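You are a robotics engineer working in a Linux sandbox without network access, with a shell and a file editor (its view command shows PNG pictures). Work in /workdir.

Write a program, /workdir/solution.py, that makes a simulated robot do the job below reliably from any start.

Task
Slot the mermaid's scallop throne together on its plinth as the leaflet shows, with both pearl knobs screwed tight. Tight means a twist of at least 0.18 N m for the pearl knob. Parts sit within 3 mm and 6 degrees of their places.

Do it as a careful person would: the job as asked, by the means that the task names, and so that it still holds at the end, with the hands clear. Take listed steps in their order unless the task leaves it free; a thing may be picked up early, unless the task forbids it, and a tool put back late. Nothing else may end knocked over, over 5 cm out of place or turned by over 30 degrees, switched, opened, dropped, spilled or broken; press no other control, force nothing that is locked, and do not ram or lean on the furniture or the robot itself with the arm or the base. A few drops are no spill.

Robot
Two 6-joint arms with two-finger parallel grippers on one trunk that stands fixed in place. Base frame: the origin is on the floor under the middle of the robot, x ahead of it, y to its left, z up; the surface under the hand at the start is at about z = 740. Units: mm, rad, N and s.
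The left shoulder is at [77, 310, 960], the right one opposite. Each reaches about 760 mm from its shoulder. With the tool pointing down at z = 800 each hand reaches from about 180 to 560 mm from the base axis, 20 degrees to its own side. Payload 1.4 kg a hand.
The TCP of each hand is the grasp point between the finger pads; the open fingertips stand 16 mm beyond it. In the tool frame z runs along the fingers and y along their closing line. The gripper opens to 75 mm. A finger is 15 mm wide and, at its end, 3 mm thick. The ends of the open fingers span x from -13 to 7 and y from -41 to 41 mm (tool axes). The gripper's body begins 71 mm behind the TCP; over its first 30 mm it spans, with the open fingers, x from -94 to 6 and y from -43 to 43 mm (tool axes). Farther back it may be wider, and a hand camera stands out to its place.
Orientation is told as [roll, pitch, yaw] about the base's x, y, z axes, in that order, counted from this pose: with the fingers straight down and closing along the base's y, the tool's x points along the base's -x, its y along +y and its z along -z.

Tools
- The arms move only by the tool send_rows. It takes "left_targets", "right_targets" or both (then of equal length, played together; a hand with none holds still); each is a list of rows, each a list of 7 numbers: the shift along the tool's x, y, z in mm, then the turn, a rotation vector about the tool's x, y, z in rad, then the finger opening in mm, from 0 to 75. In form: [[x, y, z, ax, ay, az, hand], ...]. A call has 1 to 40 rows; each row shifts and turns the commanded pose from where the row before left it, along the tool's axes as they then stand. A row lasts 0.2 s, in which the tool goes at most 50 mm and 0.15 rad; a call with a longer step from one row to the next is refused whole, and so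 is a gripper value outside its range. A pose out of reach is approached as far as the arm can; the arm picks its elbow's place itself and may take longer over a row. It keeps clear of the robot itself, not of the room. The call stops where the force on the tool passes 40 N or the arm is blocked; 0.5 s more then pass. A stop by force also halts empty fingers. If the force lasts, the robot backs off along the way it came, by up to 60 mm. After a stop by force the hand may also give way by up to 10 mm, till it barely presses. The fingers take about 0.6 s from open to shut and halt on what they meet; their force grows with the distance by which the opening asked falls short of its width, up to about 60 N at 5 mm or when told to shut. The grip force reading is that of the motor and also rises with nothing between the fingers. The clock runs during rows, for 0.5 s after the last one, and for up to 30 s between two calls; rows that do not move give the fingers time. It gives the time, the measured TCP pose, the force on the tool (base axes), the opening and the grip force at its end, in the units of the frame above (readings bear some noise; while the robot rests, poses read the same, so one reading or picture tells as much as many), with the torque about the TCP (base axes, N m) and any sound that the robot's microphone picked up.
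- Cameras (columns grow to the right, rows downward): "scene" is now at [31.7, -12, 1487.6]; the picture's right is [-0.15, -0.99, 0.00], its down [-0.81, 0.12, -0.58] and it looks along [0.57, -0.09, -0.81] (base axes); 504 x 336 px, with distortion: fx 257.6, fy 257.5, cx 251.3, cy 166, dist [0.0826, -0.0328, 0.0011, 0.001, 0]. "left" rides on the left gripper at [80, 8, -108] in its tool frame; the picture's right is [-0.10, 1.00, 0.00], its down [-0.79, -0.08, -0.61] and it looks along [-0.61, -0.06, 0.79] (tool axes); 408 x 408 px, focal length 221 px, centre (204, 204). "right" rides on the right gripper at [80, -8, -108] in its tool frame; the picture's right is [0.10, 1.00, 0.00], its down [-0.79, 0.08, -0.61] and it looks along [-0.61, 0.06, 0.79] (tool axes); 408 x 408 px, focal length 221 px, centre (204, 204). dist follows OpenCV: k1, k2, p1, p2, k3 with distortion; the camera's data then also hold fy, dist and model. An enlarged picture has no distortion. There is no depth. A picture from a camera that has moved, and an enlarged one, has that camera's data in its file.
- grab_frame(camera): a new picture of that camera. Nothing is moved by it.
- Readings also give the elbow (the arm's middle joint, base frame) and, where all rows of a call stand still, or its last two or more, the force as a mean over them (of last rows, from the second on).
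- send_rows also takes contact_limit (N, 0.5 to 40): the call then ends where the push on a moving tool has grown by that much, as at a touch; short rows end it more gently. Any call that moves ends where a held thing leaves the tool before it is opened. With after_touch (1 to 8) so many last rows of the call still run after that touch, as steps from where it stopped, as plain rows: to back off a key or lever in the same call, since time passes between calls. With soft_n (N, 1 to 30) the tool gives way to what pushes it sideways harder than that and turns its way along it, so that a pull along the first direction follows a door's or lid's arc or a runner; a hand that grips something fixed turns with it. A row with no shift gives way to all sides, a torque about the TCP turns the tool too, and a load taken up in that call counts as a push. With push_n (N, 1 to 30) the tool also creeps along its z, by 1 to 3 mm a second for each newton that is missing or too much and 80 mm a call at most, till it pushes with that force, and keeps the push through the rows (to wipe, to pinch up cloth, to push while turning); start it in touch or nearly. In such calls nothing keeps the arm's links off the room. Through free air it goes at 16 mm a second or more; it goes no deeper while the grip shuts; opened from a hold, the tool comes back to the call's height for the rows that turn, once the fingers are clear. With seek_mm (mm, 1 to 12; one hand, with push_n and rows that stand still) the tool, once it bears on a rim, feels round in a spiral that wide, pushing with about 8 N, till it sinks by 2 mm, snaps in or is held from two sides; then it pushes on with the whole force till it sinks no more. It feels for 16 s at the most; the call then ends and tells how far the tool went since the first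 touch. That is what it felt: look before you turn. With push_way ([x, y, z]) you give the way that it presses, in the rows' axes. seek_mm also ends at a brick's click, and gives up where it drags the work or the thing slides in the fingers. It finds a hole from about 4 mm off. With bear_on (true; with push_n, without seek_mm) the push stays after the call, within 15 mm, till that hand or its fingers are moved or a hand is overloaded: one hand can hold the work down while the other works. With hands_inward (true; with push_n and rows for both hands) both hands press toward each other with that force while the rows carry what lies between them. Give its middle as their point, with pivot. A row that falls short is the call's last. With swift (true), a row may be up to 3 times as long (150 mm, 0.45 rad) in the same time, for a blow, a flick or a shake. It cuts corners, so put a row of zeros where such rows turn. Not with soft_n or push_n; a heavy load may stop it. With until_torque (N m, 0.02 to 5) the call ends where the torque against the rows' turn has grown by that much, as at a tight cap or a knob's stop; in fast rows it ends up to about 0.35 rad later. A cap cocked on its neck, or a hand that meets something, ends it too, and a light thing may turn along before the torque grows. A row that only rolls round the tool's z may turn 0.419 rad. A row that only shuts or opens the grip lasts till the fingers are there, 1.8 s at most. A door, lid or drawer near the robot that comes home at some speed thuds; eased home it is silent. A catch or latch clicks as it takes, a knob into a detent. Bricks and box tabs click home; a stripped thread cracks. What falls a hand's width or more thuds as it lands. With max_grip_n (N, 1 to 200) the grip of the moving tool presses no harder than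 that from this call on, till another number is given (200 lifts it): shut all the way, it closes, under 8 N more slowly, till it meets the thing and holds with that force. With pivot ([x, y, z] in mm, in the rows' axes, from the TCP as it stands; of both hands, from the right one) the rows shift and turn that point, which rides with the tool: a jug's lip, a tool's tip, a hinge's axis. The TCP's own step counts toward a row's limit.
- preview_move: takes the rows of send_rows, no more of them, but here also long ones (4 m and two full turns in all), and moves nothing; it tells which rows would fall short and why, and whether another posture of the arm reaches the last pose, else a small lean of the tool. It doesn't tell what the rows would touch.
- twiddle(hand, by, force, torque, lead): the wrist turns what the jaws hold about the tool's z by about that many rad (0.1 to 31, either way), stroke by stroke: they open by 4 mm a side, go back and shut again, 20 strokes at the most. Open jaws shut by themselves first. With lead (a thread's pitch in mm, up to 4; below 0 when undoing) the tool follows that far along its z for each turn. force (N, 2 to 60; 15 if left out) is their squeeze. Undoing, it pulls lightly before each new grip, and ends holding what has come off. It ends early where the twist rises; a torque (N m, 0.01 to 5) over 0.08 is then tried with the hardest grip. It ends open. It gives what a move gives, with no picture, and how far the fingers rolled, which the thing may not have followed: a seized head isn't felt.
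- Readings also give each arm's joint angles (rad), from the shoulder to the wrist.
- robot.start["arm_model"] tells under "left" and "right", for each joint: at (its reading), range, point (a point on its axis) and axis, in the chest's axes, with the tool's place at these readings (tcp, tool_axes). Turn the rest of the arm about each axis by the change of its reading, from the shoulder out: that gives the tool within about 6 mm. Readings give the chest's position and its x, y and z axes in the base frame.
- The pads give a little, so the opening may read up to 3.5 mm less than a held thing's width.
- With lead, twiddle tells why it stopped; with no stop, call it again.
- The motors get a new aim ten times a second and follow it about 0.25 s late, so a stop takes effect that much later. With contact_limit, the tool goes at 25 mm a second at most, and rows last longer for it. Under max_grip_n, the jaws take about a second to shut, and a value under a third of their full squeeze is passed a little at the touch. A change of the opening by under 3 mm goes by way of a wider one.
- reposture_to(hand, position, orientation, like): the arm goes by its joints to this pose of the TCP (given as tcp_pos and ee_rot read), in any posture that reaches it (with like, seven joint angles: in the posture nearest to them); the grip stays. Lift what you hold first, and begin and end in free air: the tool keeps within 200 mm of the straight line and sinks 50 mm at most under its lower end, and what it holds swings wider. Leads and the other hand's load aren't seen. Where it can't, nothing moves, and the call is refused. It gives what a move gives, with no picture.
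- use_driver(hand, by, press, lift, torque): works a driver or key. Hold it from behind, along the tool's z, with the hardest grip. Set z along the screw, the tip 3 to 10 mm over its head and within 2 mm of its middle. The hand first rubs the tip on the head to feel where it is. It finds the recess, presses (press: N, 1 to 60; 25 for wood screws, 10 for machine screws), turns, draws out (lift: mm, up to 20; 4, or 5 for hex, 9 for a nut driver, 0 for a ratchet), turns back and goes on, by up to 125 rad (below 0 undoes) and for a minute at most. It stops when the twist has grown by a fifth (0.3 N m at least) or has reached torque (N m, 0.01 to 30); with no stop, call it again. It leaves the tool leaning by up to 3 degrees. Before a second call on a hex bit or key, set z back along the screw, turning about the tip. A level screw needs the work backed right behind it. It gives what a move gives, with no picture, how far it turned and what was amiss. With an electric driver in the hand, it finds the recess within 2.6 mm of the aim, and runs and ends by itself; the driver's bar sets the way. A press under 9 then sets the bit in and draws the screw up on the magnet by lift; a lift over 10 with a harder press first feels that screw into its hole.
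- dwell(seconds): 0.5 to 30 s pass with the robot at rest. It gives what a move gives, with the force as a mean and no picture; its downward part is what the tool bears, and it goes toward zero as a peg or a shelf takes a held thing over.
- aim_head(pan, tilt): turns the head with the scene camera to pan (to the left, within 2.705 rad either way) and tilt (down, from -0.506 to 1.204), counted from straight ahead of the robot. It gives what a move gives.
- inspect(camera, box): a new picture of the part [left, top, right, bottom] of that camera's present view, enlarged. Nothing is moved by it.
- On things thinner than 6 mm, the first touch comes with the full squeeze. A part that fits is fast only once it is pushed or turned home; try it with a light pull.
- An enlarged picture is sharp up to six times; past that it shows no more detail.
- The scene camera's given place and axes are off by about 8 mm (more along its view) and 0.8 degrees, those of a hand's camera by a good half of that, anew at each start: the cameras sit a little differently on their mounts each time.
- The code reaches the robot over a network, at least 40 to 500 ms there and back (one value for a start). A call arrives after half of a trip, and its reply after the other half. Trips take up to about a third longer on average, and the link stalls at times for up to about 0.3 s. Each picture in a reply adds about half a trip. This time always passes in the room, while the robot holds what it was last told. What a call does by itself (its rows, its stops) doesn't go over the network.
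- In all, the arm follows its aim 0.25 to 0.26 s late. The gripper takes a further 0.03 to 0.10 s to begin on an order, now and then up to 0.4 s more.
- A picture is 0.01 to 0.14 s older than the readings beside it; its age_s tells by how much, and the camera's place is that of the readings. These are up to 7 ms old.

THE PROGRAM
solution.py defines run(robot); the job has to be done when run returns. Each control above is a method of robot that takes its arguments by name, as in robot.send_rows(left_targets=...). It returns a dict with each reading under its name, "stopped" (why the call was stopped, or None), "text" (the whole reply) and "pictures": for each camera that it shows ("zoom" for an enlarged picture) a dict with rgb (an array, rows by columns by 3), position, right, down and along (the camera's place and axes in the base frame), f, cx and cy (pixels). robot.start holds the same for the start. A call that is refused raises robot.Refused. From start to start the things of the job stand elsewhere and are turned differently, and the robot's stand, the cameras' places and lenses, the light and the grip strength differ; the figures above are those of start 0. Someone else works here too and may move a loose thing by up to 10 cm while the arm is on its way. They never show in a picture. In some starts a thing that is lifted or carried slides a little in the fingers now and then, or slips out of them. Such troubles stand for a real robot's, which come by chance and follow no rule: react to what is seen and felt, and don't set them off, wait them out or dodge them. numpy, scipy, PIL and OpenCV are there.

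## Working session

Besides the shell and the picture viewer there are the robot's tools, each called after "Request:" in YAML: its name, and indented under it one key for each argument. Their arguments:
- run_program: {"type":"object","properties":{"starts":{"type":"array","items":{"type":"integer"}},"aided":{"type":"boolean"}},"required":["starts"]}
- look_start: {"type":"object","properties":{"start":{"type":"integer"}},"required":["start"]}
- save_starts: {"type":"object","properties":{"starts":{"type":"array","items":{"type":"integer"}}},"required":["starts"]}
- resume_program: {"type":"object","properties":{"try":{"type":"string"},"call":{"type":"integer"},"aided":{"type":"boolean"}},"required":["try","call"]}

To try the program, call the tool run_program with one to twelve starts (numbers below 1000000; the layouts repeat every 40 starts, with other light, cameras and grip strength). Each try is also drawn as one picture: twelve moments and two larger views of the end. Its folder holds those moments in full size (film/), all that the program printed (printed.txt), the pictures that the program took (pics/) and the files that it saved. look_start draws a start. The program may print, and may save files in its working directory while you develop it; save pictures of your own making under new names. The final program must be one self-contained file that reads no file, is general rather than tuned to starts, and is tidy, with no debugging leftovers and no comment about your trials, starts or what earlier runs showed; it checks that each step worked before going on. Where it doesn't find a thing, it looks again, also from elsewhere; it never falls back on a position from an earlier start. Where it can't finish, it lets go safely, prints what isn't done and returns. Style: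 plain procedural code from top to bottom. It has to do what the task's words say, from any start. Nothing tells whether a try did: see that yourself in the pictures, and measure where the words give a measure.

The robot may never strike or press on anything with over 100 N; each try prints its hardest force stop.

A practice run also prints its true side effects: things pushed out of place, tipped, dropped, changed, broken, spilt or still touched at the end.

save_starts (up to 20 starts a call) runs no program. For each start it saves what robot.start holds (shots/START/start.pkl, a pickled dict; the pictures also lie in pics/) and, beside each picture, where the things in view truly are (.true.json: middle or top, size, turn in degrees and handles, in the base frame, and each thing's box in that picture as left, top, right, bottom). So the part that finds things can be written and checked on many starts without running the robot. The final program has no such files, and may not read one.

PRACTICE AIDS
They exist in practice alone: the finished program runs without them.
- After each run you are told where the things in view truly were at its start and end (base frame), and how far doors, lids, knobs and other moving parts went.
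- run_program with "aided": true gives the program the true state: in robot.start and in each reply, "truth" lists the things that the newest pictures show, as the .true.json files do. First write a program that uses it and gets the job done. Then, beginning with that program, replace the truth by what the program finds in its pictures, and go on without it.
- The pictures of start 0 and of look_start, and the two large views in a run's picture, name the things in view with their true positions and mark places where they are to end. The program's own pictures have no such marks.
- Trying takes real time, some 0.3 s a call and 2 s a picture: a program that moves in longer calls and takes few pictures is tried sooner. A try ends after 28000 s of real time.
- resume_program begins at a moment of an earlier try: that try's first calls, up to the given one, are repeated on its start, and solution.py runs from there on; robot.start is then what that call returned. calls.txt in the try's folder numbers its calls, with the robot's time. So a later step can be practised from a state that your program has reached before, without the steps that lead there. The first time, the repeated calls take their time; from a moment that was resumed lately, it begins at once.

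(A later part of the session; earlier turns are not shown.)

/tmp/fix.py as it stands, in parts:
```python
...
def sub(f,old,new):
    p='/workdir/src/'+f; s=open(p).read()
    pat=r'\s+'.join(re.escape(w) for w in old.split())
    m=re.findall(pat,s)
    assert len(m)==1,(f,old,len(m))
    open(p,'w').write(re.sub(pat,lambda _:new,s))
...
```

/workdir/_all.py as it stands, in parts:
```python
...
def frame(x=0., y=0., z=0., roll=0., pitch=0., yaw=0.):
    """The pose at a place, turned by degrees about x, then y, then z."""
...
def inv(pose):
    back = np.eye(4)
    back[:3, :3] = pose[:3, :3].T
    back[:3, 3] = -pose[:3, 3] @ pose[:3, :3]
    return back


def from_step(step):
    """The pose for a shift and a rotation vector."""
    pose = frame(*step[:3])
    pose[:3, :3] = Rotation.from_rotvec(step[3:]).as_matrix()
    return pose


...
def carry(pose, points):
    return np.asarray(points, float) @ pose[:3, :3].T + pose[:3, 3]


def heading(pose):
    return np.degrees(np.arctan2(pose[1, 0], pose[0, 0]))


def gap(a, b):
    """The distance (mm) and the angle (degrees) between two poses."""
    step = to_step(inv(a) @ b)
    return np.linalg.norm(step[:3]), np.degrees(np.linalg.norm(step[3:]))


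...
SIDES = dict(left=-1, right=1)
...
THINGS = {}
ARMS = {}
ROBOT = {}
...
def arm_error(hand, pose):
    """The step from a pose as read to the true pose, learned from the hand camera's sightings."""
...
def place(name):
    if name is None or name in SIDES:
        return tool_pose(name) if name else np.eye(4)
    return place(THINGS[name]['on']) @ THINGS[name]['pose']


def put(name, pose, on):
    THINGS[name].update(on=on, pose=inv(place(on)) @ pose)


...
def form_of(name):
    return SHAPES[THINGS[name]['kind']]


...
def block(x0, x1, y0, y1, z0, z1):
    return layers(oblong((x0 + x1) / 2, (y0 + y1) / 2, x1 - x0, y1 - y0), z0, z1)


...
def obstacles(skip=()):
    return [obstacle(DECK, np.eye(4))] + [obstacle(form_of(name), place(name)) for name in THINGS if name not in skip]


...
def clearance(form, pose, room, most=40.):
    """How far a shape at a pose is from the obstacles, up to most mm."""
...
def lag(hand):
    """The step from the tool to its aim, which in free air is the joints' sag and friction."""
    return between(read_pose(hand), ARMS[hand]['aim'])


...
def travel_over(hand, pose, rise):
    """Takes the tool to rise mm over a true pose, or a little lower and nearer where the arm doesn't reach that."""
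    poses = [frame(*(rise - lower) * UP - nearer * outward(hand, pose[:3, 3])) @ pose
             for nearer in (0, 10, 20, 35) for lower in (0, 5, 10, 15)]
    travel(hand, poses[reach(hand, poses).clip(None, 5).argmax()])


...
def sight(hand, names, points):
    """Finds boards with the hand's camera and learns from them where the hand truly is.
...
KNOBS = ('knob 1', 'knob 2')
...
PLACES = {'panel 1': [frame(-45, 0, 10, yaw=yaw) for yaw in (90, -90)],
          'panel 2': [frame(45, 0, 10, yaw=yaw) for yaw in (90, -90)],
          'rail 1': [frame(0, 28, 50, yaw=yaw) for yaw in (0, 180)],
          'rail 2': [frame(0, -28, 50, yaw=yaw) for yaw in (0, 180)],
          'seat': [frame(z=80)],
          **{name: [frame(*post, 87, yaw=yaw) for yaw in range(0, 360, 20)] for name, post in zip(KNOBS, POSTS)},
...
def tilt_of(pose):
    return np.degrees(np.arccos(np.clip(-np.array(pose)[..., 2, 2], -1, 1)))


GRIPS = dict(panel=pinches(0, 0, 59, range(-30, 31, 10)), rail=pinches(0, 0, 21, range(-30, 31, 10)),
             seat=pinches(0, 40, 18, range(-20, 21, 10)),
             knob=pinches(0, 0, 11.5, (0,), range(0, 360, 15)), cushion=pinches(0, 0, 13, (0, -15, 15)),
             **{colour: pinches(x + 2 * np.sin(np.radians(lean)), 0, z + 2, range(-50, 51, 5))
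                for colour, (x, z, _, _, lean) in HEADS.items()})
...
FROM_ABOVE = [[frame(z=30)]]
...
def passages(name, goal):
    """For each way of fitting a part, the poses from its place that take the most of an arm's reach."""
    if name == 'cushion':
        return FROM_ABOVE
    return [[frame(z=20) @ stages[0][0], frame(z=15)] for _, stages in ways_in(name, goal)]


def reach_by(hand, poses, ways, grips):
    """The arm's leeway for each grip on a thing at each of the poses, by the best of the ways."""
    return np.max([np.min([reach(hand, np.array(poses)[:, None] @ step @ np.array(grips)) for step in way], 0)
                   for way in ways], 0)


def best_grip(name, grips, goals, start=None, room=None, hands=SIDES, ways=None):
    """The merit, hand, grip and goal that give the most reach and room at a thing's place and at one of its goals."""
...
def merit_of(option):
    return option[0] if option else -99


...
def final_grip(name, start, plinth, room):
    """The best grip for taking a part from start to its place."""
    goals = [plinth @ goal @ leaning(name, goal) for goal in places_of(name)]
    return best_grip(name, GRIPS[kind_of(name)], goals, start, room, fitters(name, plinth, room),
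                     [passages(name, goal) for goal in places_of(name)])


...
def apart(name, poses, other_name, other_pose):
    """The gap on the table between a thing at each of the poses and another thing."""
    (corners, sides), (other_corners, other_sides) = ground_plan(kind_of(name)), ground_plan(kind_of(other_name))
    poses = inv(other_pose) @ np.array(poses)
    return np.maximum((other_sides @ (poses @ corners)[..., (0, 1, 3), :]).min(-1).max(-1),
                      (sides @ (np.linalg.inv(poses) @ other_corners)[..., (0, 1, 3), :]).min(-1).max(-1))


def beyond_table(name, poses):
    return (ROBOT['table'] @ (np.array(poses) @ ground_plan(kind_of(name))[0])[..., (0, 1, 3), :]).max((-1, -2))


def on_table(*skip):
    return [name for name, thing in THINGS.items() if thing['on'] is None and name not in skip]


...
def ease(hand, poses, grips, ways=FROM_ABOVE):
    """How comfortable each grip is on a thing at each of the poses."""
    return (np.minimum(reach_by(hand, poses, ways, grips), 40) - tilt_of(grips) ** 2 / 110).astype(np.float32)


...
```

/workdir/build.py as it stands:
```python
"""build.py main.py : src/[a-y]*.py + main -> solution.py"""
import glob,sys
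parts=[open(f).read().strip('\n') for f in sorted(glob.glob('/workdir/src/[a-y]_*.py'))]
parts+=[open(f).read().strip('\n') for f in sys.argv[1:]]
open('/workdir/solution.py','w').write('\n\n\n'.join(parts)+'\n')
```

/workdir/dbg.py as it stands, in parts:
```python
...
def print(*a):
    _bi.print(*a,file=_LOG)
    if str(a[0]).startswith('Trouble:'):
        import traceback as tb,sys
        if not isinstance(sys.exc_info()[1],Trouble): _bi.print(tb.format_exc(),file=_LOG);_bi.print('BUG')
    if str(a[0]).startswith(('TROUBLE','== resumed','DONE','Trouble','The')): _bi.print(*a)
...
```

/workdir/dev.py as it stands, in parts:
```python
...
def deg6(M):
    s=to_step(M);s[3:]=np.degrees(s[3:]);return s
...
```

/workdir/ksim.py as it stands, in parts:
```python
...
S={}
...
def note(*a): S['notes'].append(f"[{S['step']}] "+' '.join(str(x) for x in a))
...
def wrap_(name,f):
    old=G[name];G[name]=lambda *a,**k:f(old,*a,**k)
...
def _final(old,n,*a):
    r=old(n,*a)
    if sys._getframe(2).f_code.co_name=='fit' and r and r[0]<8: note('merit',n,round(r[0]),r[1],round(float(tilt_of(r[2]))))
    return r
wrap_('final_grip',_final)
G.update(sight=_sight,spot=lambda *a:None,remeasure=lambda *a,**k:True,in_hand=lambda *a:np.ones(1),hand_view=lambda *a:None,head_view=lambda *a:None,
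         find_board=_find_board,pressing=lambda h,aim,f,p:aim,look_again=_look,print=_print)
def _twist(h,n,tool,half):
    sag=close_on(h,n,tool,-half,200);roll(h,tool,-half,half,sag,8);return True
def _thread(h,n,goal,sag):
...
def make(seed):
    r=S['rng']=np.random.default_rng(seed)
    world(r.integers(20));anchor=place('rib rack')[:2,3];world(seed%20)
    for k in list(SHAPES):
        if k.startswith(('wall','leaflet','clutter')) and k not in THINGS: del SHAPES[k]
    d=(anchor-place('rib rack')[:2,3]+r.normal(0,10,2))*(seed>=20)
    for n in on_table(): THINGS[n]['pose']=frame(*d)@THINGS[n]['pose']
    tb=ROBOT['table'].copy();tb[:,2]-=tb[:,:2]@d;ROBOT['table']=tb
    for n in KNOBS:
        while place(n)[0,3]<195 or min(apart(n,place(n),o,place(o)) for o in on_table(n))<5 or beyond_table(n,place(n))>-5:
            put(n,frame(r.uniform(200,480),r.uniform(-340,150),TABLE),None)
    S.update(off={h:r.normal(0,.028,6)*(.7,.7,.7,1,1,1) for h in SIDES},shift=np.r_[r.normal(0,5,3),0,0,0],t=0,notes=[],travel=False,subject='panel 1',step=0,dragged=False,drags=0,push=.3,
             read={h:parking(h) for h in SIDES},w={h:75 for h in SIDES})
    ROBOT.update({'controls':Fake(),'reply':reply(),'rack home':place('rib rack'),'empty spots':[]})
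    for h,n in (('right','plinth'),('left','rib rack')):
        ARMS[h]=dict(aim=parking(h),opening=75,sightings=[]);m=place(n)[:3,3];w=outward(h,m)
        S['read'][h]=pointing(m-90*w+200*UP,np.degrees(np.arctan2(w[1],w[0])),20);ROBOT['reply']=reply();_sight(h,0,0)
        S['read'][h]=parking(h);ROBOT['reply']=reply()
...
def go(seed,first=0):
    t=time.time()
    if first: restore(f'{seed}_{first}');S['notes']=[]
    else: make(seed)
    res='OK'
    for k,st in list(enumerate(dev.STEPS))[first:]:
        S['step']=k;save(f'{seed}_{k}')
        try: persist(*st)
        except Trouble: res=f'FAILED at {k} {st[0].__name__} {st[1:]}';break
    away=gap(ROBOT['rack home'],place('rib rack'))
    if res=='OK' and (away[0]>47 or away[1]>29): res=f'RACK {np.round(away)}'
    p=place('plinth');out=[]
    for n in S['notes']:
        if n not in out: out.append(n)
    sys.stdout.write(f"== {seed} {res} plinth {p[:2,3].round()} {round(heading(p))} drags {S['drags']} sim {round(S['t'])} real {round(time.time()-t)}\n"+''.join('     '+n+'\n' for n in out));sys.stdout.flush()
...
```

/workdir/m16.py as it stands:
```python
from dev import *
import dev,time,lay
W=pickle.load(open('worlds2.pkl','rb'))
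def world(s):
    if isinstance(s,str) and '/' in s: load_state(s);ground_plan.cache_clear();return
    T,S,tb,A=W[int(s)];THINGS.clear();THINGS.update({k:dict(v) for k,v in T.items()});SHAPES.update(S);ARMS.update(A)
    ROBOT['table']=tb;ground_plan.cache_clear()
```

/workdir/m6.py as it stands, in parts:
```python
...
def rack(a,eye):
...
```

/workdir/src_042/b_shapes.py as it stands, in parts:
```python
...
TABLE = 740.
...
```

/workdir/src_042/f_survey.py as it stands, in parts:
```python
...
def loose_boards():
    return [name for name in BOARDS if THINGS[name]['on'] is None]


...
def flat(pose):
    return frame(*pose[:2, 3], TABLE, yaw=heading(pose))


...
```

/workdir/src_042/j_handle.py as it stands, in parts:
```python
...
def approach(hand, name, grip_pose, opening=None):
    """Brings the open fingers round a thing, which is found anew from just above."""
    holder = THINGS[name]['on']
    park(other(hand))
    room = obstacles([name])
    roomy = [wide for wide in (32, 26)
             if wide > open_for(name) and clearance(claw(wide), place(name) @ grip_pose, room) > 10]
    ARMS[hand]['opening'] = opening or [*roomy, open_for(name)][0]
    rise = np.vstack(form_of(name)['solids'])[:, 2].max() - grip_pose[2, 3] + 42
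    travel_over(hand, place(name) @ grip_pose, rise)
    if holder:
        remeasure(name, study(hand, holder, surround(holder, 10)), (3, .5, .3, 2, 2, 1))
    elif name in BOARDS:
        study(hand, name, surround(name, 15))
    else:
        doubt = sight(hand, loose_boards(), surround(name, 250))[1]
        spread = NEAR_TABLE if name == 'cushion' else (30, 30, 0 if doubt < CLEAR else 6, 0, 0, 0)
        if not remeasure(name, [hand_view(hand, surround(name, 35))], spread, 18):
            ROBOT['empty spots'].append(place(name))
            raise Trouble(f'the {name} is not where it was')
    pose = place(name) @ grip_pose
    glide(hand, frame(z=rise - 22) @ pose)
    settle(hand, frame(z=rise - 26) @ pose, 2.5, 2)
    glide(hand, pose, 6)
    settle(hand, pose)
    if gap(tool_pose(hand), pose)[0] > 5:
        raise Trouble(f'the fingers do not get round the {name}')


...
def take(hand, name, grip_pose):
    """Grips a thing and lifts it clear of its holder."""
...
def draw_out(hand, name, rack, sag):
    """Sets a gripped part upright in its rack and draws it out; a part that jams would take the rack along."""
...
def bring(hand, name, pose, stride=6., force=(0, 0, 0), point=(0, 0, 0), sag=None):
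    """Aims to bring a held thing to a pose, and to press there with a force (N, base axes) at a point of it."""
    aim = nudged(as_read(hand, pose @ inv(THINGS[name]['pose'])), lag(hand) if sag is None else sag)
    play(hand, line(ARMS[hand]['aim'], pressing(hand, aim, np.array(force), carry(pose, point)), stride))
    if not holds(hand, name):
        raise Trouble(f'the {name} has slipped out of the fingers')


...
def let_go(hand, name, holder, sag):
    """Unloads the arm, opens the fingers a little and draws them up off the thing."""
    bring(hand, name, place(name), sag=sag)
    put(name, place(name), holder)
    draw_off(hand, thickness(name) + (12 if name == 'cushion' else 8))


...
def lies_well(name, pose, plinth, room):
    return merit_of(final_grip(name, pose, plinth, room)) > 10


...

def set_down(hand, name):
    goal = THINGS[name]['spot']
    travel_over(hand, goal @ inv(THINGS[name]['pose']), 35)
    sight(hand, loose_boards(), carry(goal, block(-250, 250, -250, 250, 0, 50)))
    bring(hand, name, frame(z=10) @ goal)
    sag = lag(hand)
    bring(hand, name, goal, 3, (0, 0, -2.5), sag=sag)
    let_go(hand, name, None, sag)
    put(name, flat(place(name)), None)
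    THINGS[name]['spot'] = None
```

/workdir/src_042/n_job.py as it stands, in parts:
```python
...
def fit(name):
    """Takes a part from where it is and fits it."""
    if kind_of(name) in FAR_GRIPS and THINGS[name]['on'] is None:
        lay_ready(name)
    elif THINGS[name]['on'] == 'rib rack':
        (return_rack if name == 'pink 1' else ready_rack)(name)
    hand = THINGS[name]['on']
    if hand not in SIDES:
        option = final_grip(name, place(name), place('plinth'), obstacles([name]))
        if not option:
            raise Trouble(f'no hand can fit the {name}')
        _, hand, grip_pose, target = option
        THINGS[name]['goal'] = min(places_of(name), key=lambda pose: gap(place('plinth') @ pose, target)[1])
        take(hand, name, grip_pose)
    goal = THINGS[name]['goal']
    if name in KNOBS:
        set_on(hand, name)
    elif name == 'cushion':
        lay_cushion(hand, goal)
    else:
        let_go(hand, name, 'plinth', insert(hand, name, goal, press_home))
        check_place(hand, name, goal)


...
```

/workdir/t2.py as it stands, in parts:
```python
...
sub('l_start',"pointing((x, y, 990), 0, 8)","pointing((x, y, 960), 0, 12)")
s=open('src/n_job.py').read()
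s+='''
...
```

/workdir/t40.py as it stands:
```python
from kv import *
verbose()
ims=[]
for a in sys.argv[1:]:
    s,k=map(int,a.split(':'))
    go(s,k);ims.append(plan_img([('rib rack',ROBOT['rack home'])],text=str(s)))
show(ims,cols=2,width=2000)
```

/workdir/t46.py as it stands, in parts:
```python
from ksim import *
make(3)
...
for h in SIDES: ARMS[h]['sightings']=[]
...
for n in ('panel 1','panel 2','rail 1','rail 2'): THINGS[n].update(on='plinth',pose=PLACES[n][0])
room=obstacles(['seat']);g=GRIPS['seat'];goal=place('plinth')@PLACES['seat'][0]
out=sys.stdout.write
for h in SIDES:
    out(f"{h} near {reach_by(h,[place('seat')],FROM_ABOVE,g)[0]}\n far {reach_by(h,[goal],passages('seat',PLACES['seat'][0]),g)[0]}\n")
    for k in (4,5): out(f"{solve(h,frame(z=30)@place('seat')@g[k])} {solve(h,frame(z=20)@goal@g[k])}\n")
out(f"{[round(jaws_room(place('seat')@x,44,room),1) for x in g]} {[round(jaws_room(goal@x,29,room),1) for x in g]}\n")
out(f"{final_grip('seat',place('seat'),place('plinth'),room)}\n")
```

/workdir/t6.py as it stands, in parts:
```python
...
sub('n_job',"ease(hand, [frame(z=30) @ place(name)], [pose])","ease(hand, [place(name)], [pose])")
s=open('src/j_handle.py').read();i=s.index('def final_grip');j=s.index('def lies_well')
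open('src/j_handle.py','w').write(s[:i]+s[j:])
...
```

```bash
cd /workdir; python3 - <<'EOF'
exec(open('/tmp/fix.py').read().split("sub('b_shapes.py'")[0])
sub('j_handle.py',"def set_down(hand, name):",'''def turn_seat():
    """Lays the seat down another way, if no one grip suits both how it lies and its place on the plinth."""
    name, grips, goal = 'seat', GRIPS['seat'], PLACES['seat'][0]
    start, plinth, room = place(name), place('plinth'), obstacles([name])
    if lies_well(name, start, plinth, room):
        return
    spots = np.array([frame(x, y) @ start @ frame(yaw=turn)
                      for x, y, turn in product(range(-120, 121, 12), range(-72, 73, 8), range(-60, 61, 6))])
    spots = spots[beyond_table(name, spots) < max(0, beyond_table(name, start))]
    gaps = np.min([apart(name, spots, thing, place(thing)) for thing in on_table(name)], 0)
    easy = np.max([np.minimum(ease(hand, spots, grips), ease(hand, [plinth @ goal], grips, passages(name, goal)))
                   for hand in SIDES], (0, 2))
    order = np.argsort(np.array([gap(start, free) for free in spots]) @ (.04, .1) - easy - gaps.clip(None, 20))
    for free in spots[order[gaps[order] > 5]][:200]:
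        move = best_grip(name, grips, [free], start, room)
        if move and lies_well(name, free, plinth, room):
            _, hand, grip_pose, THINGS[name]['spot'] = move
            take(hand, name, grip_pose)
            return set_down(hand, name)


def set_down(hand, name):''')
sub('n_job.py',"elif THINGS[name]['on'] == 'rib rack':","""elif name == 'seat' and THINGS[name]['on'] is None:
        turn_seat()
    elif THINGS[name]['on'] == 'rib rack':""")
s=open('ksim.py').read()
s=s.replace("""    for n in KNOBS:
        while place(n)""","""    if seed>=1000:
        A=frame(*place('rib rack')[:3,3],yaw=-9);R={'plinth':((-25,-330,-115),(18,-300,-83)),'seat':((-62,-494,-33),(8,-455,10)),'plate rack':((-48,-648,-118),(95,-618,-84))}
        old={n:place(n) for n in R}
        for _ in range(3000):
            for n,(a,b) in R.items():
                x,y,w=r.uniform(a,b);put(n,frame(*carry(A,(x,y,0)),yaw=w),None)
            if all(apart(n,place(n),o,place(o))>(8 if o in R or o in ('cushion','rib rack') else -5) for n in R for o in on_table(n,*KNOBS)): break
        else:
            for n in R: put(n,old[n],None)
    for n in KNOBS:
        while place(n)""")
s=s.replace("wrap_('final_grip',_final)","""wrap_('final_grip',_final)
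def _down(old,h,n):
    if n=='seat': note('seat laid',h,THINGS[n]['spot'][:2,3].round(),round(heading(THINGS[n]['spot'])))
    return old(h,n)
wrap_('set_down',_down)""")
open('ksim.py','w').write(s)
EOF
cat >> t46.py <<'EOF'
put('seat',frame(283,-221,TABLE,yaw=-34),None);ROBOT['attempt']=0
t=time.time();fit('seat');out(f"{time.time()-t} {S['notes']}\n")
EOF
python3 t46.py 2>&1 | tail -3; grep -n -A4 "^def loose_boards" src/*.py; cat main1.py; cat dbg.py
```

```text
       [  0.  ,   0.  ,   1.  , 820.  ],
       [  0.  ,   0.  ,   0.  ,   1.  ]]))
0.6610269546508789 ["[0] near right hand -2.1 ['plinth']"]
src/f_survey.py:76:def loose_boards():
src/f_survey.py-77-    return [name for name in BOARDS if THINGS[name]['on'] is None]
src/f_survey.py-78-
src/f_survey.py-79-
src/f_survey.py-80-def on_boards():
def run(robot):
    import traceback
    try:
        first=0
        if robot.start.get('time_s',1)>0: undump(robot);first=ROBOT['step']
        else: set_up(robot);ROBOT['step']=0;dump('setup')
        for k in range(first,len(STEPS)):
            ROBOT['step']=k;print('STEP',k,STEPS[k][0].__name__,*STEPS[k][1:]);persist(*STEPS[k]);ROBOT['step']=k+1;dump(f'{k+1:02d}')
        print('DONE',_now())
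    except Exception as e:
        print('TROUBLE',_now(),repr(e));print(traceback.format_exc());dump('trouble');give_up(STEPS[ROBOT.get('step',0):])
# ---- development only
import pickle as _pk, time as _tm, functools as _ft
from PIL import Image as _Im
np.set_printoptions(precision=1,suppress=True,linewidth=200)
import builtins as _bi, glob as _gl
_LOG=open('log.txt','w',buffering=1)
def print(*a):
    _bi.print(*a,file=_LOG)
    if str(a[0]).startswith('Trouble:'):
        import traceback as tb,sys
        if not isinstance(sys.exc_info()[1],Trouble): _bi.print(tb.format_exc(),file=_LOG);_bi.print('BUG')
    if str(a[0]).startswith(('TROUBLE','== resumed','DONE','Trouble','The')): _bi.print(*a)
_N=[0];_T0=_tm.time();_VIEWS=[];_CALLS=[0];_TRUTH={}
def deg6(M):
    s=to_step(M);s[3:]=np.degrees(s[3:]);return s
def _now(): return f"[{ROBOT['reply']['time_s']:.0f}s #{_CALLS[0]}]"
def _draw(view,items,text):
    k=816/view['image'].shape[1] if view['image'].shape[1]<816 else 1
    im=cv2.resize((view['image']*1.3).clip(0,255).astype(np.uint8),None,fx=k,fy=k,interpolation=cv2.INTER_CUBIC)
    for j,name in enumerate(items):
        edges=seen_edges(view,whole(name) if j or name in BOARDS else form_of(name),place(name),blockers(family(name)))
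        if len(edges):
            u,_,_,ok=edge_pixels(view,edges,place(name))
            for x,y in ((u[ok]+.5)*k).astype(int): im[y,x]=im[y,x-1]=im[y-1,x]=((255,0,0),(0,255,0))[j%2]
    cv2.putText(im,text,(3,18),0,.6,(255,255,0),2)
    return im
def _save(views,items,text):
    _N[0]+=1
    for i,v in enumerate(views): _Im.fromarray(_draw(v,items,f'{_N[0]} {text}')).save(f'o{_N[0]:03d}_{i}.jpg',quality=85)
    return f'o{_N[0]}'
_LAST=[None]
_locate=locate
def locate(*a,**k):
    _LAST[0]=r=_locate(*a,**k);return r
def _fit(): return f'share {np.round(_LAST[0][1]*100).astype(int)} sd {_LAST[0][2]}' if _LAST[0] else '-'
class _Counted:
    def __init__(s,r): s.r=r;s.start=r.start;s.Refused=r.Refused
    def __getattr__(s,n):
        def f(**k):
            r=getattr(s.r,n)(**k);_CALLS[0]+=1
            for t in r.get('truth',[]) if k.get('camera')=='scene' else []: _TRUTH.setdefault('new',[]).append(t)
            e=[l for l in r['text'].split('\n') if not l.startswith(('left_','right_','chest','head','time_s')) and 'joints allow' not in l] if n not in('inspect','grab_frame') else []
            if e or r.get('stopped'): print('   >>',_CALLS[0],n,r.get('stopped'),str(e)[:500])
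            return r
        return f
_set_up=set_up
def set_up(robot): _set_up(_Counted(robot))
def _wrap(name,after):
    f=globals()[name]
    def g(*a,**k):
        _LAST[0]=None
        try: r=f(*a,**k)
        except Trouble as e:
            print('  FAIL',name,e,_fit());raise
        after(r,*a,**k);return r
    globals()[name]=g
def _before(name,say):
    f=globals()[name]
    def g(*a,**k):
        say(*a,**k);return f(*a,**k)
    globals()[name]=g
_head_view=head_view
def head_view(p):
    _TRUTH['new']=[];_VIEWS[:]=[_head_view(p)];return _VIEWS[0]
_wrap('spot',lambda r,n,p:print('    spot',n,_fit()[:11],place(n)[:2,3],round(heading(place(n)),1)))
def _sight(r,h,names,p):
    r=r[0],r[1]<CLEAR,round(r[1],2)
    if not r[1] and len(names)==1 and names[0]!='plinth': snap('sight',r[0],h,names)
    e=arm_error(h,read_pose(h));print('    sight',h,r[1],r[2],_fit(),'err',e[:3],np.degrees(e[3:]),'' if r[1] else _save([r[0]],names[:1],'sight'))
_wrap('sight',_sight)
_rem=remeasure
def remeasure(n,views,*a,**k):
    old=place(n);r=_rem(n,views,*a,**k);print('    remeasure',n,r,_fit()[:14],deg6(inv(old)@place(n)),_save(views,[n]+[THINGS[n]['on']]*bool(THINGS[n]['on']),n));return r
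_ih=in_hand
def in_hand(h,n,views):
    old=THINGS[n]['pose'];r=_ih(h,n,views);print('    in_hand',n,np.round(r*100),deg6(THINGS[n]['pose']@inv(old)),_save(views,[n,'plinth'],n));return r
_GOAL=[None]
_before('gauge',lambda h,n,g:_GOAL.__setitem__(0,g))
_wrap('gauge',lambda r,h,n,g:print('   gauged',_now(),*miss_of(n,g)))
def _bring(r,h,n,pose,stride=6,force=(0,0,0),point=(0,0,0),sag=None):
    home=place('plinth')@_GOAL[0] if _GOAL[0] is not None else pose
    d=deg6(inv(home)@place(n));want=carry(inv(home)@pose,point);got=carry(inv(home)@place(n),point)
    print('     bring',_CALLS[0],'F',np.array(force)@home[:3,:3],'want',want,'miss',got-want,'ang',d[3:],'lag',lag(h)[:3])
_wrap('bring',_bring)
_wrap('wiggle',lambda r,h,n,p,*a,**k:print('     wiggled',deg6(inv(p)@place(n))))
_wrap('approach',lambda r,h,n,g,*a:print('   at grip',_now(),deg6(inv(place(n)@g)@tool_pose(h))))
def _take(h,n,g):
    _GOAL[0]=None;print('TAKE',_now(),n,h,'tilt',round(float(tilt_of(g))),'reach',reach(h,[place(n)@g]))
_before('take',_take)
_wrap('take',lambda r,h,n,g:print('   taken',_now(),'width',width(h),'lag',lag(h)[:3],'z',round(place(n)[2,3]-TABLE,1)))
_wrap('come_to',lambda r,n:print('   come_to',r[0],r[2]))
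_wrap('travel',lambda r,h,p:print('    travel',_now(),h,deg6(inv(p)@tool_pose(h))))
_END=[None]
def _drag(n,p,hd,g):
    _END[0]=p(6)[-1];print('DRAG',_now(),n,'from',place(n)[:2,3],round(heading(place(n))),'to',_END[0][:2,3],round(heading(_END[0])))
_before('drag',_drag)
_wrap('drag',lambda r,n,p,hd,g:print('   dragged',_now(),place(n)[:2,3],round(heading(place(n))),_save(_VIEWS,[n],n)))
_wrap('find_board',lambda r,n:None)
_wrap('measure_place',lambda r,h,n,g:print('PLACED',_now(),n,*miss_of(n,g),truth_of(n)))
def truth_of(n):
    T=_TRUTH.get('new',[]);P=[t for t in T if 'plinth' in t['name']];key=n.split()[0]
    if not P: return ''
    P=frame(*P[0]['centre'][:2],740,yaw=P[0]['yaw'])
    return [(carry(inv(P),t['centre']),round(wrap(t['yaw']-heading(P))),t['tilt']) for t in T if key in t['name'] and abs(carry(inv(P),t['centre'])[:2]).max()<110]
def snap(tag,*x):
    x=[{k:v for k,v in a.items() if isinstance(k,str)} if isinstance(a,dict) else a for a in x]
    _pk.dump((THINGS,ARMS,{k:v for k,v in ROBOT.items() if k!='controls'},{k:v for k,v in SHAPES.items() if k.startswith(('clutter','wall','leaflet'))},x),open(f'snap_{tag}{_CALLS[0]}.pkl','wb'))
def dump(tag):
    ROBOT['_time']=ROBOT['reply']['time_s']
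    _pk.dump((THINGS,ARMS,{k:v for k,v in ROBOT.items() if k not in('controls','reply')},{k:v for k,v in SHAPES.items() if k.startswith(('clutter','wall','leaflet'))},_CALLS[0]),open(f'state_{tag}.pkl','wb'))
    print('== state',tag,_now(),'real',round(_tm.time()-_T0))
def undump(robot):
    """finds the saved state that belongs to this moment"""
    ROBOT.update(controls=_Counted(robot),reply=robot.start)
    if 'left_tcp_pos' not in robot.start: act('dwell',seconds=.5)
    t=ROBOT['reply']['time_s'];best=None
    for f in sorted(_gl.glob('/workdir/runs/*/state_*.pkl')):
        try:
            st=_pk.load(open(f,'rb'));ts=st[2].get('_time') or [float(l.split()[1]) for l in open(f.rsplit('/',1)[0]+'/calls.txt') if l[0].isdigit() and int(l.split()[0])<=st[4]][-1]
        except Exception: continue
        d=abs(t-ts)+sum(gap(st[1][h]['aim'],read_pose(h))[0] for h in SIDES)/10
        if not best or d<best[0]: best=d,f,st
    a,b,c,d,n=best[2];_CALLS[0]+=n;THINGS.update(a);ARMS.update(b);ROBOT.update(c);SHAPES.update(d);ROBOT.setdefault('empty spots',[])
    print('== resumed',best[1][14:],round(best[0],1))

_before('look_again',lambda:(print('LOOK',_now()),dump(f'trouble{_CALLS[0]}')))
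_tmap=table_map
def table_map(*a):
    c=_tmap(*a);_pk.dump({k:v for k,v in c.items() if isinstance(k,str)},open(f'chart{_CALLS[0]}.pkl','wb'));_Im.fromarray((c['image']*1.2).clip(0,255).astype(np.uint8)).save(f'chart{_CALLS[0]}.jpg');return c
_wrap('plan_places',lambda r:print('PLAN',r[0][:2,3],heading(r[0]),(r[1]-place('rib rack'))[:2,3],heading(r[1])))
_wrap('roll',lambda r,h,t,a,b,s,st,*x,**k:print('      roll',_CALLS[0],round(a,1),round(b,1),'wound',round(-np.degrees(lag(h)[5]),1),'at',deg6(inv(t)@tool_pose(h))[:3],width(h)))
```

```bash
cd /workdir; python3 - <<'EOF'
s=open('t46.py').read().split("room=obstacles")[0]
s+='''out=sys.stdout.write
import copy
T0=copy.deepcopy(THINGS)
for yaw in (-29,-31,-34,-40,-50):
    THINGS.update(copy.deepcopy(T0));S['notes']=[]
    for h in SIDES: ARMS[h]['sightings']=[]
    put('seat',frame(283,-221,TABLE,yaw=yaw),None);ROBOT['attempt']=0
    o=final_grip('seat',place('seat'),place('plinth'),obstacles(['seat']))
    out(f"{yaw} {o and (o[0],o[1],tilt_of(o[2]))} gap {apart('seat',place('seat'),'plinth',place('plinth'))}\\n")
    t=time.time();turn_seat();out(f"{time.time()-t} {S['notes']} {place('seat')[:2,3]} {heading(place('seat'))} {beyond_table('seat',place('seat'))}\\n")
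'''
open('t46.py','w').write(s)
EOF
python3 t46.py 2>&1 | tail -12; grep -n "seat laid" ksim.py
```

```text
-29 (np.float64(11.67719149368046), 'right', np.float64(10.000000000000012)) gap 21.071537615746948
0.005773305892944336 [] [ 283. -221.] -29.000000000000004 11.974308230129111
-31 (np.float64(16.73279412232528), 'right', np.float64(10.000000000000012)) gap 18.222551467334227
0.0063135623931884766 [] [ 283. -221.] -31.0 12.18588093513489
-34 (np.float64(20.858229648177883), 'right', np.float64(10.000000000000012)) gap 13.78291728633819
0.004975318908691406 [] [ 283. -221.] -34.00000000000001 12.272131130782384
-40 (np.float64(21.729824276621514), 'right', np.float64(0.0)) gap 7.940790979141596
0.004215717315673828 [] [ 283. -221.] -40.0 11.612702348185508
-50 (np.float64(25.24641569046168), 'right', np.float64(10.000000000000012)) gap 1.3027969923860923
0.005414485931396484 [] [ 283. -221.] -50.0 8.073909894433967
75:    if n=='seat': note('seat laid',h,THINGS[n]['spot'][:2,3].round(),round(heading(THINGS[n]['spot'])))
```

```bash
cd /workdir; sed -i 's/(-29,-31,-34,-40,-50)/(-28,-25,-20,-10,0,8)/' t46.py; python3 t46.py 2>&1 | tail -12
```

```text
-28 (np.float64(7.200878357293966), 'right', np.float64(10.000000000000012)) gap 22.46148772439551
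0.9518778324127197 ['[0] seat laid right [ 319. -205.] -10'] [ 318.99 -205.  ] -10.00000283790857 -31.91671127478483
-25 None gap 26.48810742788622
0.8489251136779785 ['[0] seat laid right [ 319. -205.] -13'] [ 318.99 -205.  ] -13.000009307070613 -29.936651188489236
-20 None gap 32.697625774562525
0.8169460296630859 ['[0] seat laid right [ 307. -205.] -20'] [ 306.99 -205.  ] -20.00002112507696 -14.337197940081182
-10 None gap 43.07218818728576
0.7113606929779053 ['[0] seat laid right [ 319. -205.] -10'] [ 318.99 -205.  ] -10.00001603619217 -31.916114633414765
0 None gap 29.1476666699252
0.6548051834106445 ['[0] seat laid right [ 319. -205.] -12'] [ 318.99 -205.  ] -12.000031265018533 -30.567595359774543
8 None gap 19.497635269181743
0.720444917678833 ['[0] seat laid right [ 319. -205.] -10'] [ 318.99 -205.  ] -10.000039522833948 -31.916197643767816
```

```bash
cd /workdir; cat >> t46.py <<'EOF'
    o=final_grip('seat',place('seat'),place('plinth'),obstacles(['seat']))
    out(f"    then {o and (o[0],o[1],tilt_of(o[2]))} gaps {[(n,round(float(apart('seat',place('seat'),n,place(n))))) for n in on_table('seat')]}\n")
    for h in SIDES: out(f"      {h} {reach_by(h,[place('seat')],FROM_ABOVE,GRIPS['seat'])[0]} {deg6(from_step(arm_error(h,place('seat')@GRIPS['seat'][5])))}\n")
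EOF
python3 t46.py 2>&1 | tail -30
```

```text
-28 (np.float64(7.200878357293966), 'right', np.float64(10.000000000000012)) gap 22.46148772439551
0.9218940734863281 ['[0] seat laid right [ 319. -205.] -10'] [ 318.99 -205.  ] -10.00000283790857 -31.91671127478483
    then (np.float64(13.863966365845762), 'left', np.float64(19.999999999999993)) gaps [('plinth', 21), ('rib rack', 311), ('plate rack', 51), ('cushion', 480), ('knob 1', 234), ('knob 2', 18)]
      left [ 21.42 -34.74  -6.23 -22.2  -34.41 -15.9  -62.66 -11.13 -90.48  -7.98] [0. 0. 0. 0. 0. 0.]
      right [ 80.79 -55.77  98.3  -46.34 101.06 -37.29  79.88 -28.85  58.24 -21.31] [-7.09 22.51 -1.25  1.05  0.05  4.69]
-25 None gap 26.48810742788622
0.8570072650909424 ['[0] seat laid right [ 319. -205.] -13'] [ 318.99 -205.  ] -13.000009307070613 -29.936651188489236
    then (np.float64(18.73322280502053), 'left', np.float64(19.999999999999993)) gaps [('plinth', 17), ('rib rack', 307), ('plate rack', 50), ('cushion', 476), ('knob 1', 230), ('knob 2', 19)]
      left [ 21.93 -37.77  -7.6  -28.66 -37.5  -22.59 -67.23 -18.08 -96.29 -15.27] [0. 0. 0. 0. 0. 0.]
      right [ 82.29 -50.59  99.14 -40.66 100.95 -31.18  80.4  -22.35  59.25 -14.43] [-7.02 22.53 -1.29  1.05  0.05  4.69]
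-20 None gap 32.697625774562525
0.8590295314788818 ['[0] seat laid right [ 307. -205.] -20'] [ 306.99 -205.  ] -20.00002112507696 -14.337197940081182
    then (np.float64(11.890202846544831), 'left', np.float64(19.999999999999993)) gaps [('plinth', 9), ('rib rack', 299), ('plate rack', 37), ('cushion', 468), ('knob 1', 220), ('knob 2', 29)]
      left [  27.7   -48.32   -5.25  -41.36  -38.23  -35.79  -70.64  -31.76 -101.92  -29.51] [0. 0. 0. 0. 0. 0.]
      right [ 80.84 -36.75  95.38 -25.33 103.11 -14.46  84.88  -4.24  65.76   5.24] [-6.86 22.1  -1.38  1.04  0.07  4.68]
-10 None gap 43.07218818728576
0.7028989791870117 ['[0] seat laid right [ 319. -205.] -10'] [ 318.99 -205.  ] -10.00001603619217 -31.916114633414765
    then (np.float64(13.862456934446957), 'left', np.float64(19.999999999999993)) gaps [('plinth', 21), ('rib rack', 311), ('plate rack', 51), ('cushion', 480), ('knob 1', 234), ('knob 2', 18)]
      left [ 21.42 -34.74  -6.23 -22.2  -34.41 -15.9  -62.66 -11.13 -90.48  -7.98] [0. 0. 0. 0. 0. 0.]
      right [ 80.85 -55.73  98.36 -46.3  101.03 -37.26  79.86 -28.81  58.21 -21.28] [-7.17 22.33 -1.25  1.05  0.05  4.69]
0 None gap 29.1476666699252
0.6621794700622559 ['[0] seat laid right [ 319. -205.] -12'] [ 318.99 -205.  ] -12.000031265018533 -30.567595359774543
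    then (np.float64(18.58156063904141), 'left', np.float64(19.999999999999993)) gaps [('plinth', 18), ('rib rack', 308), ('plate rack', 51), ('cushion', 477), ('knob 1', 231), ('knob 2', 19)]
      left [ 21.78 -36.76  -7.13 -26.51 -36.47 -20.36 -65.71 -15.76 -94.37 -12.84] [0. 0. 0. 0. 0. 0.]
      right [ 81.87 -52.26  98.94 -42.49 100.95 -33.15  80.19 -24.45  58.87 -16.65] [-7.16 22.36 -1.28  1.05  0.05  4.7 ]
8 None gap 19.497635269181743
0.7136213779449463 ['[0] seat laid right [ 319. -205.] -10'] [ 318.99 -205.  ] -10.000039522833948 -31.916197643767816
    then (np.float64(13.862820842202275), 'left', np.float64(19.999999999999993)) gaps [('plinth', 21), ('rib rack', 311), ('plate rack', 51), ('cushion', 480), ('knob 1', 234), ('knob 2', 18)]
      left [ 21.42 -34.74  -6.23 -22.2  -34.41 -15.9  -62.66 -11.13 -90.48  -7.98] [0. 0. 0. 0. 0. 0.]
      right [ 80.89 -55.69  98.4  -46.26 101.02 -37.21  79.85 -28.77  58.2  -21.24] [-7.24 22.31 -1.26  1.05  0.05  4.71]
```

```bash
cd /workdir; cat ed.py; python3 - <<'EOF'
import re
p='/workdir/src/j_handle.py';s=open(p).read()
i=s.index('def turn_seat():')
s=s[:i]+'''def turn_seat():
    """Lays the seat on the empty plate rack for a new grip, if no one grip suits both how it lies and its place."""
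    name, plinth, room = 'seat', place('plinth'), obstacles(['seat', 'plate rack'])
    best = merit_of(final_grip(name, place(name), plinth, obstacles([name]))), None
    if best[0] > 10:
        return
    for x, y, yaw in product((0, -25, 25), (-20, -45), range(-30, 61, 15)):
        goal = place('plate rack') @ frame(x, y, 16, yaw=yaw)
        move = best_grip(name, GRIPS[name], [goal])
        merit = min(merit_of(move), merit_of(final_grip(name, goal, plinth, room)), 30)
        if merit > best[0] and clearance(form_of(name), goal, room) > 10:
            best = merit, move
    if best[1]:
        _, hand, grip_pose, THINGS[name]['spot'] = best[1]
        take(hand, name, grip_pose)
        set_down(hand, name)


def set_down(hand, name):
    """Sets a held thing down at its spot, which is on the table or, if higher, on the plate rack."""
    goal = THINGS[name]['spot']
    travel_over(hand, goal @ inv(THINGS[name]['pose']), 35)
    sight(hand, loose_boards(), carry(goal, block(-250, 250, -250, 250, 0, 50)))
    bring(hand, name, frame(z=10) @ goal)
    sag, height = lag(hand), goal[2, 3] - TABLE
    bring(hand, name, goal, 3, (0, 0, -2.5), sag=sag)
    let_go(hand, name, None, sag)
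    put(name, frame(z=height) @ flat(place(name)), 'plate rack' if height > 8 else None)
    THINGS[name]['spot'] = None
'''
s=s.replace("""    if holder:
        draw_out(hand, name, holder, sag)""","""    if holder and (name, holder) != ('seat', 'plate rack'):
        draw_out(hand, name, holder, sag)""")
open(p,'w').write(s)
s=open('/workdir/ksim.py').read()
s=s.replace("list(enumerate(dev.STEPS))[first:]","list(enumerate(dev.STEPS))[first:int(os.environ.get('LAST',99))]")
s=s.replace("r and r[0]<8:","r and r[0]<(8 if n!='seat' else 99):")
open('/workdir/ksim.py','w').write(s)
EOF
sed -i 's/^    o=final_grip(.seat.,place(.seat.),place(.plinth.),obstacles(\[.seat.\]))$/&/' t46.py; python3 t46.py 2>&1 | grep -v "^      " | cut -c1-160| tail -20; sed -n 70,90p src/f_survey.py; grep -n -B1 -A3 "def flat" src/*.py
(LAST=7 python3 ksim.py $(seq 1000 1029) > k1.txt 2>&1 &) ; (LAST=7 python3 ksim.py $(seq 1030 1059) > k2.txt 2>&1 &); sleep 5
```

```text
def sub(f,a,b):
    p='/workdir/'+(f if f.endswith('.py') else 'src/'+f+'.py');s=open(p).read()
    assert s.count(a)==1,(f,a[:60],s.count(a))
    open(p,'w').write(s.replace(a,b))
def redef(f,name,text):
    p='/workdir/src/'+f+'.py';s=open(p).read();i=s.index(f'def {name}(');j=s.find('\n\n\n',i)
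    open(p,'w').write(s[:i]+text.strip('\n')+(s[j:] if j>0 else '\n'))
-28 (np.float64(7.200878357293966), 'right', np.float64(10.000000000000012)) gap 22.46148772439551
0.4848804473876953 ['[0] seat laid right [ 334. -388.] -132'] [ 333.93 -388.34] -131.99999689045563 -36.71301026189394
    then (np.float64(35.942945043544015), 'right', np.float64(0.0)) gaps [('plinth', 153), ('rib rack', 445), ('plate rack', -142), ('cushion', 634), ('knob 1',
-25 None gap 26.48810742788622
0.5148355960845947 ['[0] seat laid right [ 334. -388.] -132'] [ 333.93 -388.34] -131.99999869125406 -36.71298209765666
    then (np.float64(35.94272526410356), 'right', np.float64(0.0)) gaps [('plinth', 153), ('rib rack', 445), ('plate rack', -142), ('cushion', 634), ('knob 1', 
-20 None gap 32.697625774562525
0.42340755462646484 ['[0] seat laid right [ 334. -388.] -132'] [ 333.93 -388.34] -132.0000011116818 -36.712940501339574
    then (np.float64(35.94235848131923), 'right', np.float64(0.0)) gaps [('plinth', 153), ('rib rack', 445), ('plate rack', -142), ('cushion', 634), ('knob 1', 
-10 None gap 43.07218818728576
0.7911257743835449 ['[0] seat laid right [ 334. -388.] -132'] [ 333.93 -388.34] -132.00000415426953 -36.71287250488979
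    then (np.float64(35.941650810977364), 'right', np.float64(0.0)) gaps [('plinth', 153), ('rib rack', 445), ('plate rack', -142), ('cushion', 634), ('knob 1',
0 None gap 29.1476666699252
0.8267159461975098 ['[0] seat laid right [ 334. -388.] -132'] [ 333.93 -388.34] -132.00000540760794 -36.712817464457316
    then (np.float64(35.94103151562158), 'right', np.float64(0.0)) gaps [('plinth', 153), ('rib rack', 445), ('plate rack', -142), ('cushion', 634), ('knob 1', 
8 None gap 19.497635269181743
0.8931145668029785 ['[0] seat laid right [ 334. -388.] -132'] [ 333.93 -388.34] -132.00000552548377 -36.712778292001246
    then (np.float64(35.940643009651865), 'right', np.float64(0.0)) gaps [('plinth', 153), ('rib rack', 445), ('plate rack', -142), ('cushion', 634), ('knob 1',
            pixels, local = project(chart, carry(pose, solid))
            if local[:, 2].min() > 20:
                cv2.fillConvexPoly(mask, cv2.convexHull(pixels.round().astype(np.int32)), 1)
    return cv2.dilate(mask, np.ones((2 * margin + 1,) * 2)) > 0


def loose_boards():
    return [name for name in BOARDS if THINGS[name]['on'] is None]


def on_boards():
    return [member for name in loose_boards() for member in family(name)]


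def flat(pose):
    return frame(*pose[:2, 3], TABLE, yaw=heading(pose))


def bare_table(chart):
    """The map's pixels that show bare table: the smooth stretch of one tint next to the boards."""
    image = cv2.GaussianBlur(chart['image'], (0, 0), 1) + 5
src/f_survey.py-83-
src/f_survey.py:84:def flat(pose):
src/f_survey.py-85-    return frame(*pose[:2, 3], TABLE, yaw=heading(pose))
src/f_survey.py-86-
src/f_survey.py-87-
```

```bash
cd /workdir; sleep 240; cat k1.txt k2.txt | grep -c "^=="; cat k1.txt k2.txt | grep -v "pushed\|near " | awk '/^==/{printf "\n%s %s %s %s %s %s %s", $2,$3,$4,$5,$6,$7,$8; next}{printf " |%s", $0}' | sed 's/  */ /g' | cut -c1-220
```

```text
27

1000 RACK [82. 0.] plinth [375. 15.] | [6] merit seat 35 right 10
1001 OK plinth [ 328. -123.] -87 | [6] merit seat 24 right 10
1002 RACK [71. 17.] plinth [385. 21.] | [6] merit seat 30 right 20
1003 RACK [106. 23.] plinth [410. -83.] | [6] merit seat 12 right 20
1004 RACK [97. 25.] plinth [422. -74.] | [6] merit seat 19 right 20
1005 RACK [134. 11.] plinth [ 350. | [6] merit seat 36 right 0
1006 OK plinth [288. -31.] -63 drags | [6] merit seat 32 right 20
1007 RACK [64. 1.] plinth [375. 9.] | [6] merit seat 23 right 20
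1008 RACK [71. 25.] plinth [343. 32.] | [6] merit seat 19 right 10
1009 RACK [105. 21.] plinth [408. -86.] | [6] merit seat 28 right 10
1010 RACK [84. 1.] plinth [401. -35.] | [6] merit seat 36 right 0
1011 RACK [103. 30.] plinth [408. -95.] | [6] merit seat 12 right 10
1012 RACK [100. 3.] plinth [400. -11.] | [6] seat laid right [ 489. -433.] -103 | [6] merit seat 35 right 10
1013 FAILED at 3 fit ('panel 2',) | [0] overlap plinth cushion -93 | [3] Trouble: no hand can fit the panel 2 
1030 RACK [77. 1.] plinth [343. -3.] | [6] merit seat 18 right 0
1031 OK plinth [313. 33.] -67 drags | [6] merit seat 17 right 20
1032 RACK [134. 15.] plinth [ 385. | [6] merit seat 36 right 0
1033 RACK [50. 4.] plinth [332. -2.] | [6] merit seat 14 right 20
1034 RACK [92. 14.] plinth [380. 23.] | [6] merit seat 23 right 20
1035 OK plinth [301. -15.] -67 drags | [6] merit seat 31 right 20
1036 RACK [81. 14.] plinth [420. 8.] | [0] overlap plinth cushion -19 | [6] merit seat 14 right 20
1037 OK plinth [379. -16.] -71 drags | [6] merit seat 29 right 20
1038 RACK [134. 0.] plinth [ 359. | [6] merit seat 36 right 0
1039 OK plinth [315. -2.] -59 drags | [6] merit seat 35 right 10
1040 RACK [86. 23.] plinth [420. -52.] | [6] merit seat 35 right 10
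1041 OK plinth [293. 9.] -56 drags | [6] merit seat 36 right 0
1042 RACK [83. 27.] plinth [ 388. | [6] merit seat 13 right 10
```

```bash
cd /workdir; cat kv.py | head -40; LAST=4 python3 t40.py 1013:0 1036:0 2>&1 | cut -c1-200 | head -60
```

```text
from ksim import *
def plan_img(extra=(),text=''):
    im=np.full((560,1000,3),255,np.uint8);P=lambda p:(np.c_[480-np.array(p)[:,1],700-np.array(p)[:,0]]*.95).astype(np.int32)
    tb=ROBOT['table'];ys,xs=np.mgrid[:560,:1000];X=700-ys/.95;Y=480-xs/.95
    im[(X[...,None]*tb[:,0]+Y[...,None]*tb[:,1]+tb[:,2]).max(-1)>0]=215
    for n in THINGS:
        for s in form_of(n)['solids'][:2]:
            cv2.polylines(im,[cv2.convexHull(P(carry(place(n),s)))],True,(0,0,0) if THINGS[n]['on'] is None else (200,0,200))
        if THINGS[n]['on'] is None: cv2.putText(im,n,tuple(P([place(n)[:3,3]])[0].tolist()),0,.4,(0,100,0))
    for n,pose in extra: cv2.polylines(im,[cv2.convexHull(P(carry(pose,np.vstack(form_of(n)['solids']))))],True,(255,0,0))
    cv2.putText(im,text,(3,14),0,.5,(0,0,255));return im
def verbose():
    wrap_('plan_places',lambda old:(lambda r:(print('PLAN',r[0][:2,3],heading(r[0]),r[1][:2,3],heading(r[1])),r)[1])(old()))
    def d(old,n,p,*a):
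        e=p(6)[-1];s=place(n);old(n,p,*a);print('DRAG',n,s[:2,3],round(heading(s)),'to',e[:2,3],round(heading(e)),'got',place(n)[:2,3],round(heading(place(n))))
    wrap_('drag',d)
    wrap_('set_down',lambda old,h,n:(old(h,n),print('SET',h,n,place(n)[:2,3],round(heading(place(n))))))
if __name__=='__main__':
    ims=[]
    for a in sys.argv[1:]:
        restore(a);ims.append(plan_img(text=a))
    show(ims,cols=2,width=2000)
DRAG plate rack [ 550.71 -502.99] -100 to [ 521.11 -502.99] -75 got [ 522.23 -507.02] -78
PLAN [ 410. -120.] -90.0 [488.37 123.41] -122.65229776984171
SET right knob 1 [ 340. -440.] 0
SET right knob 2 [400.  20.] 0
DRAG rib rack [578.37 123.41] -99 to [482.77 123.41] -127 got [486.32 126.1 ] -125
DRAG plinth [ 516.62 -171.53] -114 to [ 410. -120.] -90 got [ 404.71 -120.06] -95
== 1013 FAILED at 3 fit ('panel 2',) plinth [ 405. -120.] -95 drags 3 sim 178 real 12
     [0] overlap plinth cushion -93
     [3] Trouble: no hand can fit the panel 2 
PLAN [422.  12.] -80.0 [444.77 271.67] -87.53005849255926
SET left knob 1 [320. 160.] 0
SET right knob 2 [ 280. -320.] -90
DRAG rib rack [504.77 226.67] -100 to [439.17 277.27] -83 got [446.1  283.17] -84
DRAG rib rack [446.1  283.17] -84 to [437.85 265.76] -86 got [436.17 268.94] -85
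DRAG plinth [461.29 -74.83] -114 to [421.92  11.94] -80 got [419.75   7.65] -83
SET left cushion [ 460. -140.] -71
== 1036 RACK [81. 14.] plinth [420.   8.] -83 drags 3 sim 240 real 16
     [0] overlap plinth cushion -19
     [1] Trouble: (pushed cushion to [565.  32.]) 
```

View /workdir/v/a.png

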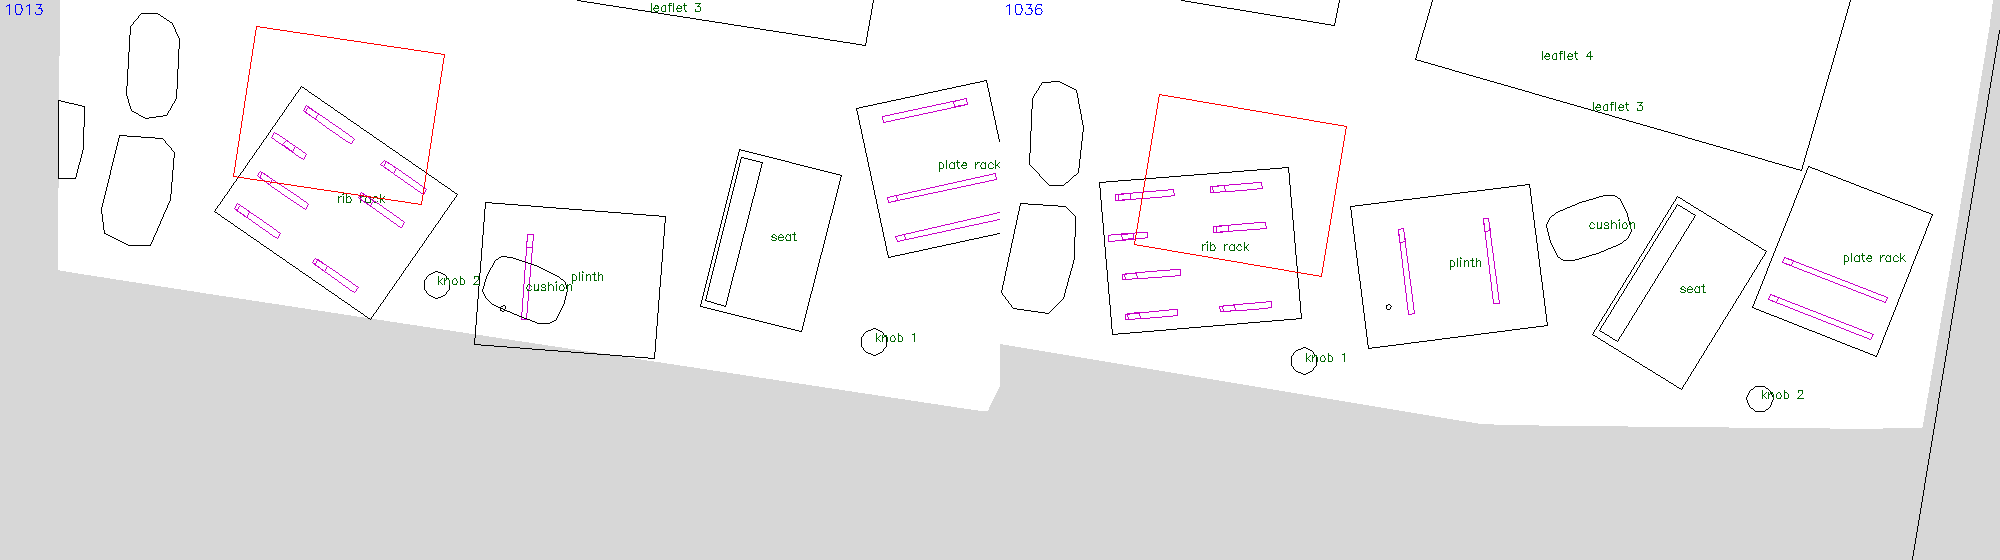

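```bash
cd /workdir; cat > main6.py <<'EOF'
_ts=turn_seat
def turn_seat():
    global final_grip
    real=final_grip
    def once(*a):
        global final_grip
        final_grip=real;r=real(*a);print('SEAT MERIT',r and r[:2],[reach_by(h,[place('seat')],FROM_ABOVE,GRIPS['seat'])[0] for h in SIDES]);return None
    final_grip=once
    _ts()
STEPS=STEPS[:7]
EOF
python3 build.py dbg.py main6.py main1.py
```

```text
(no output)
```

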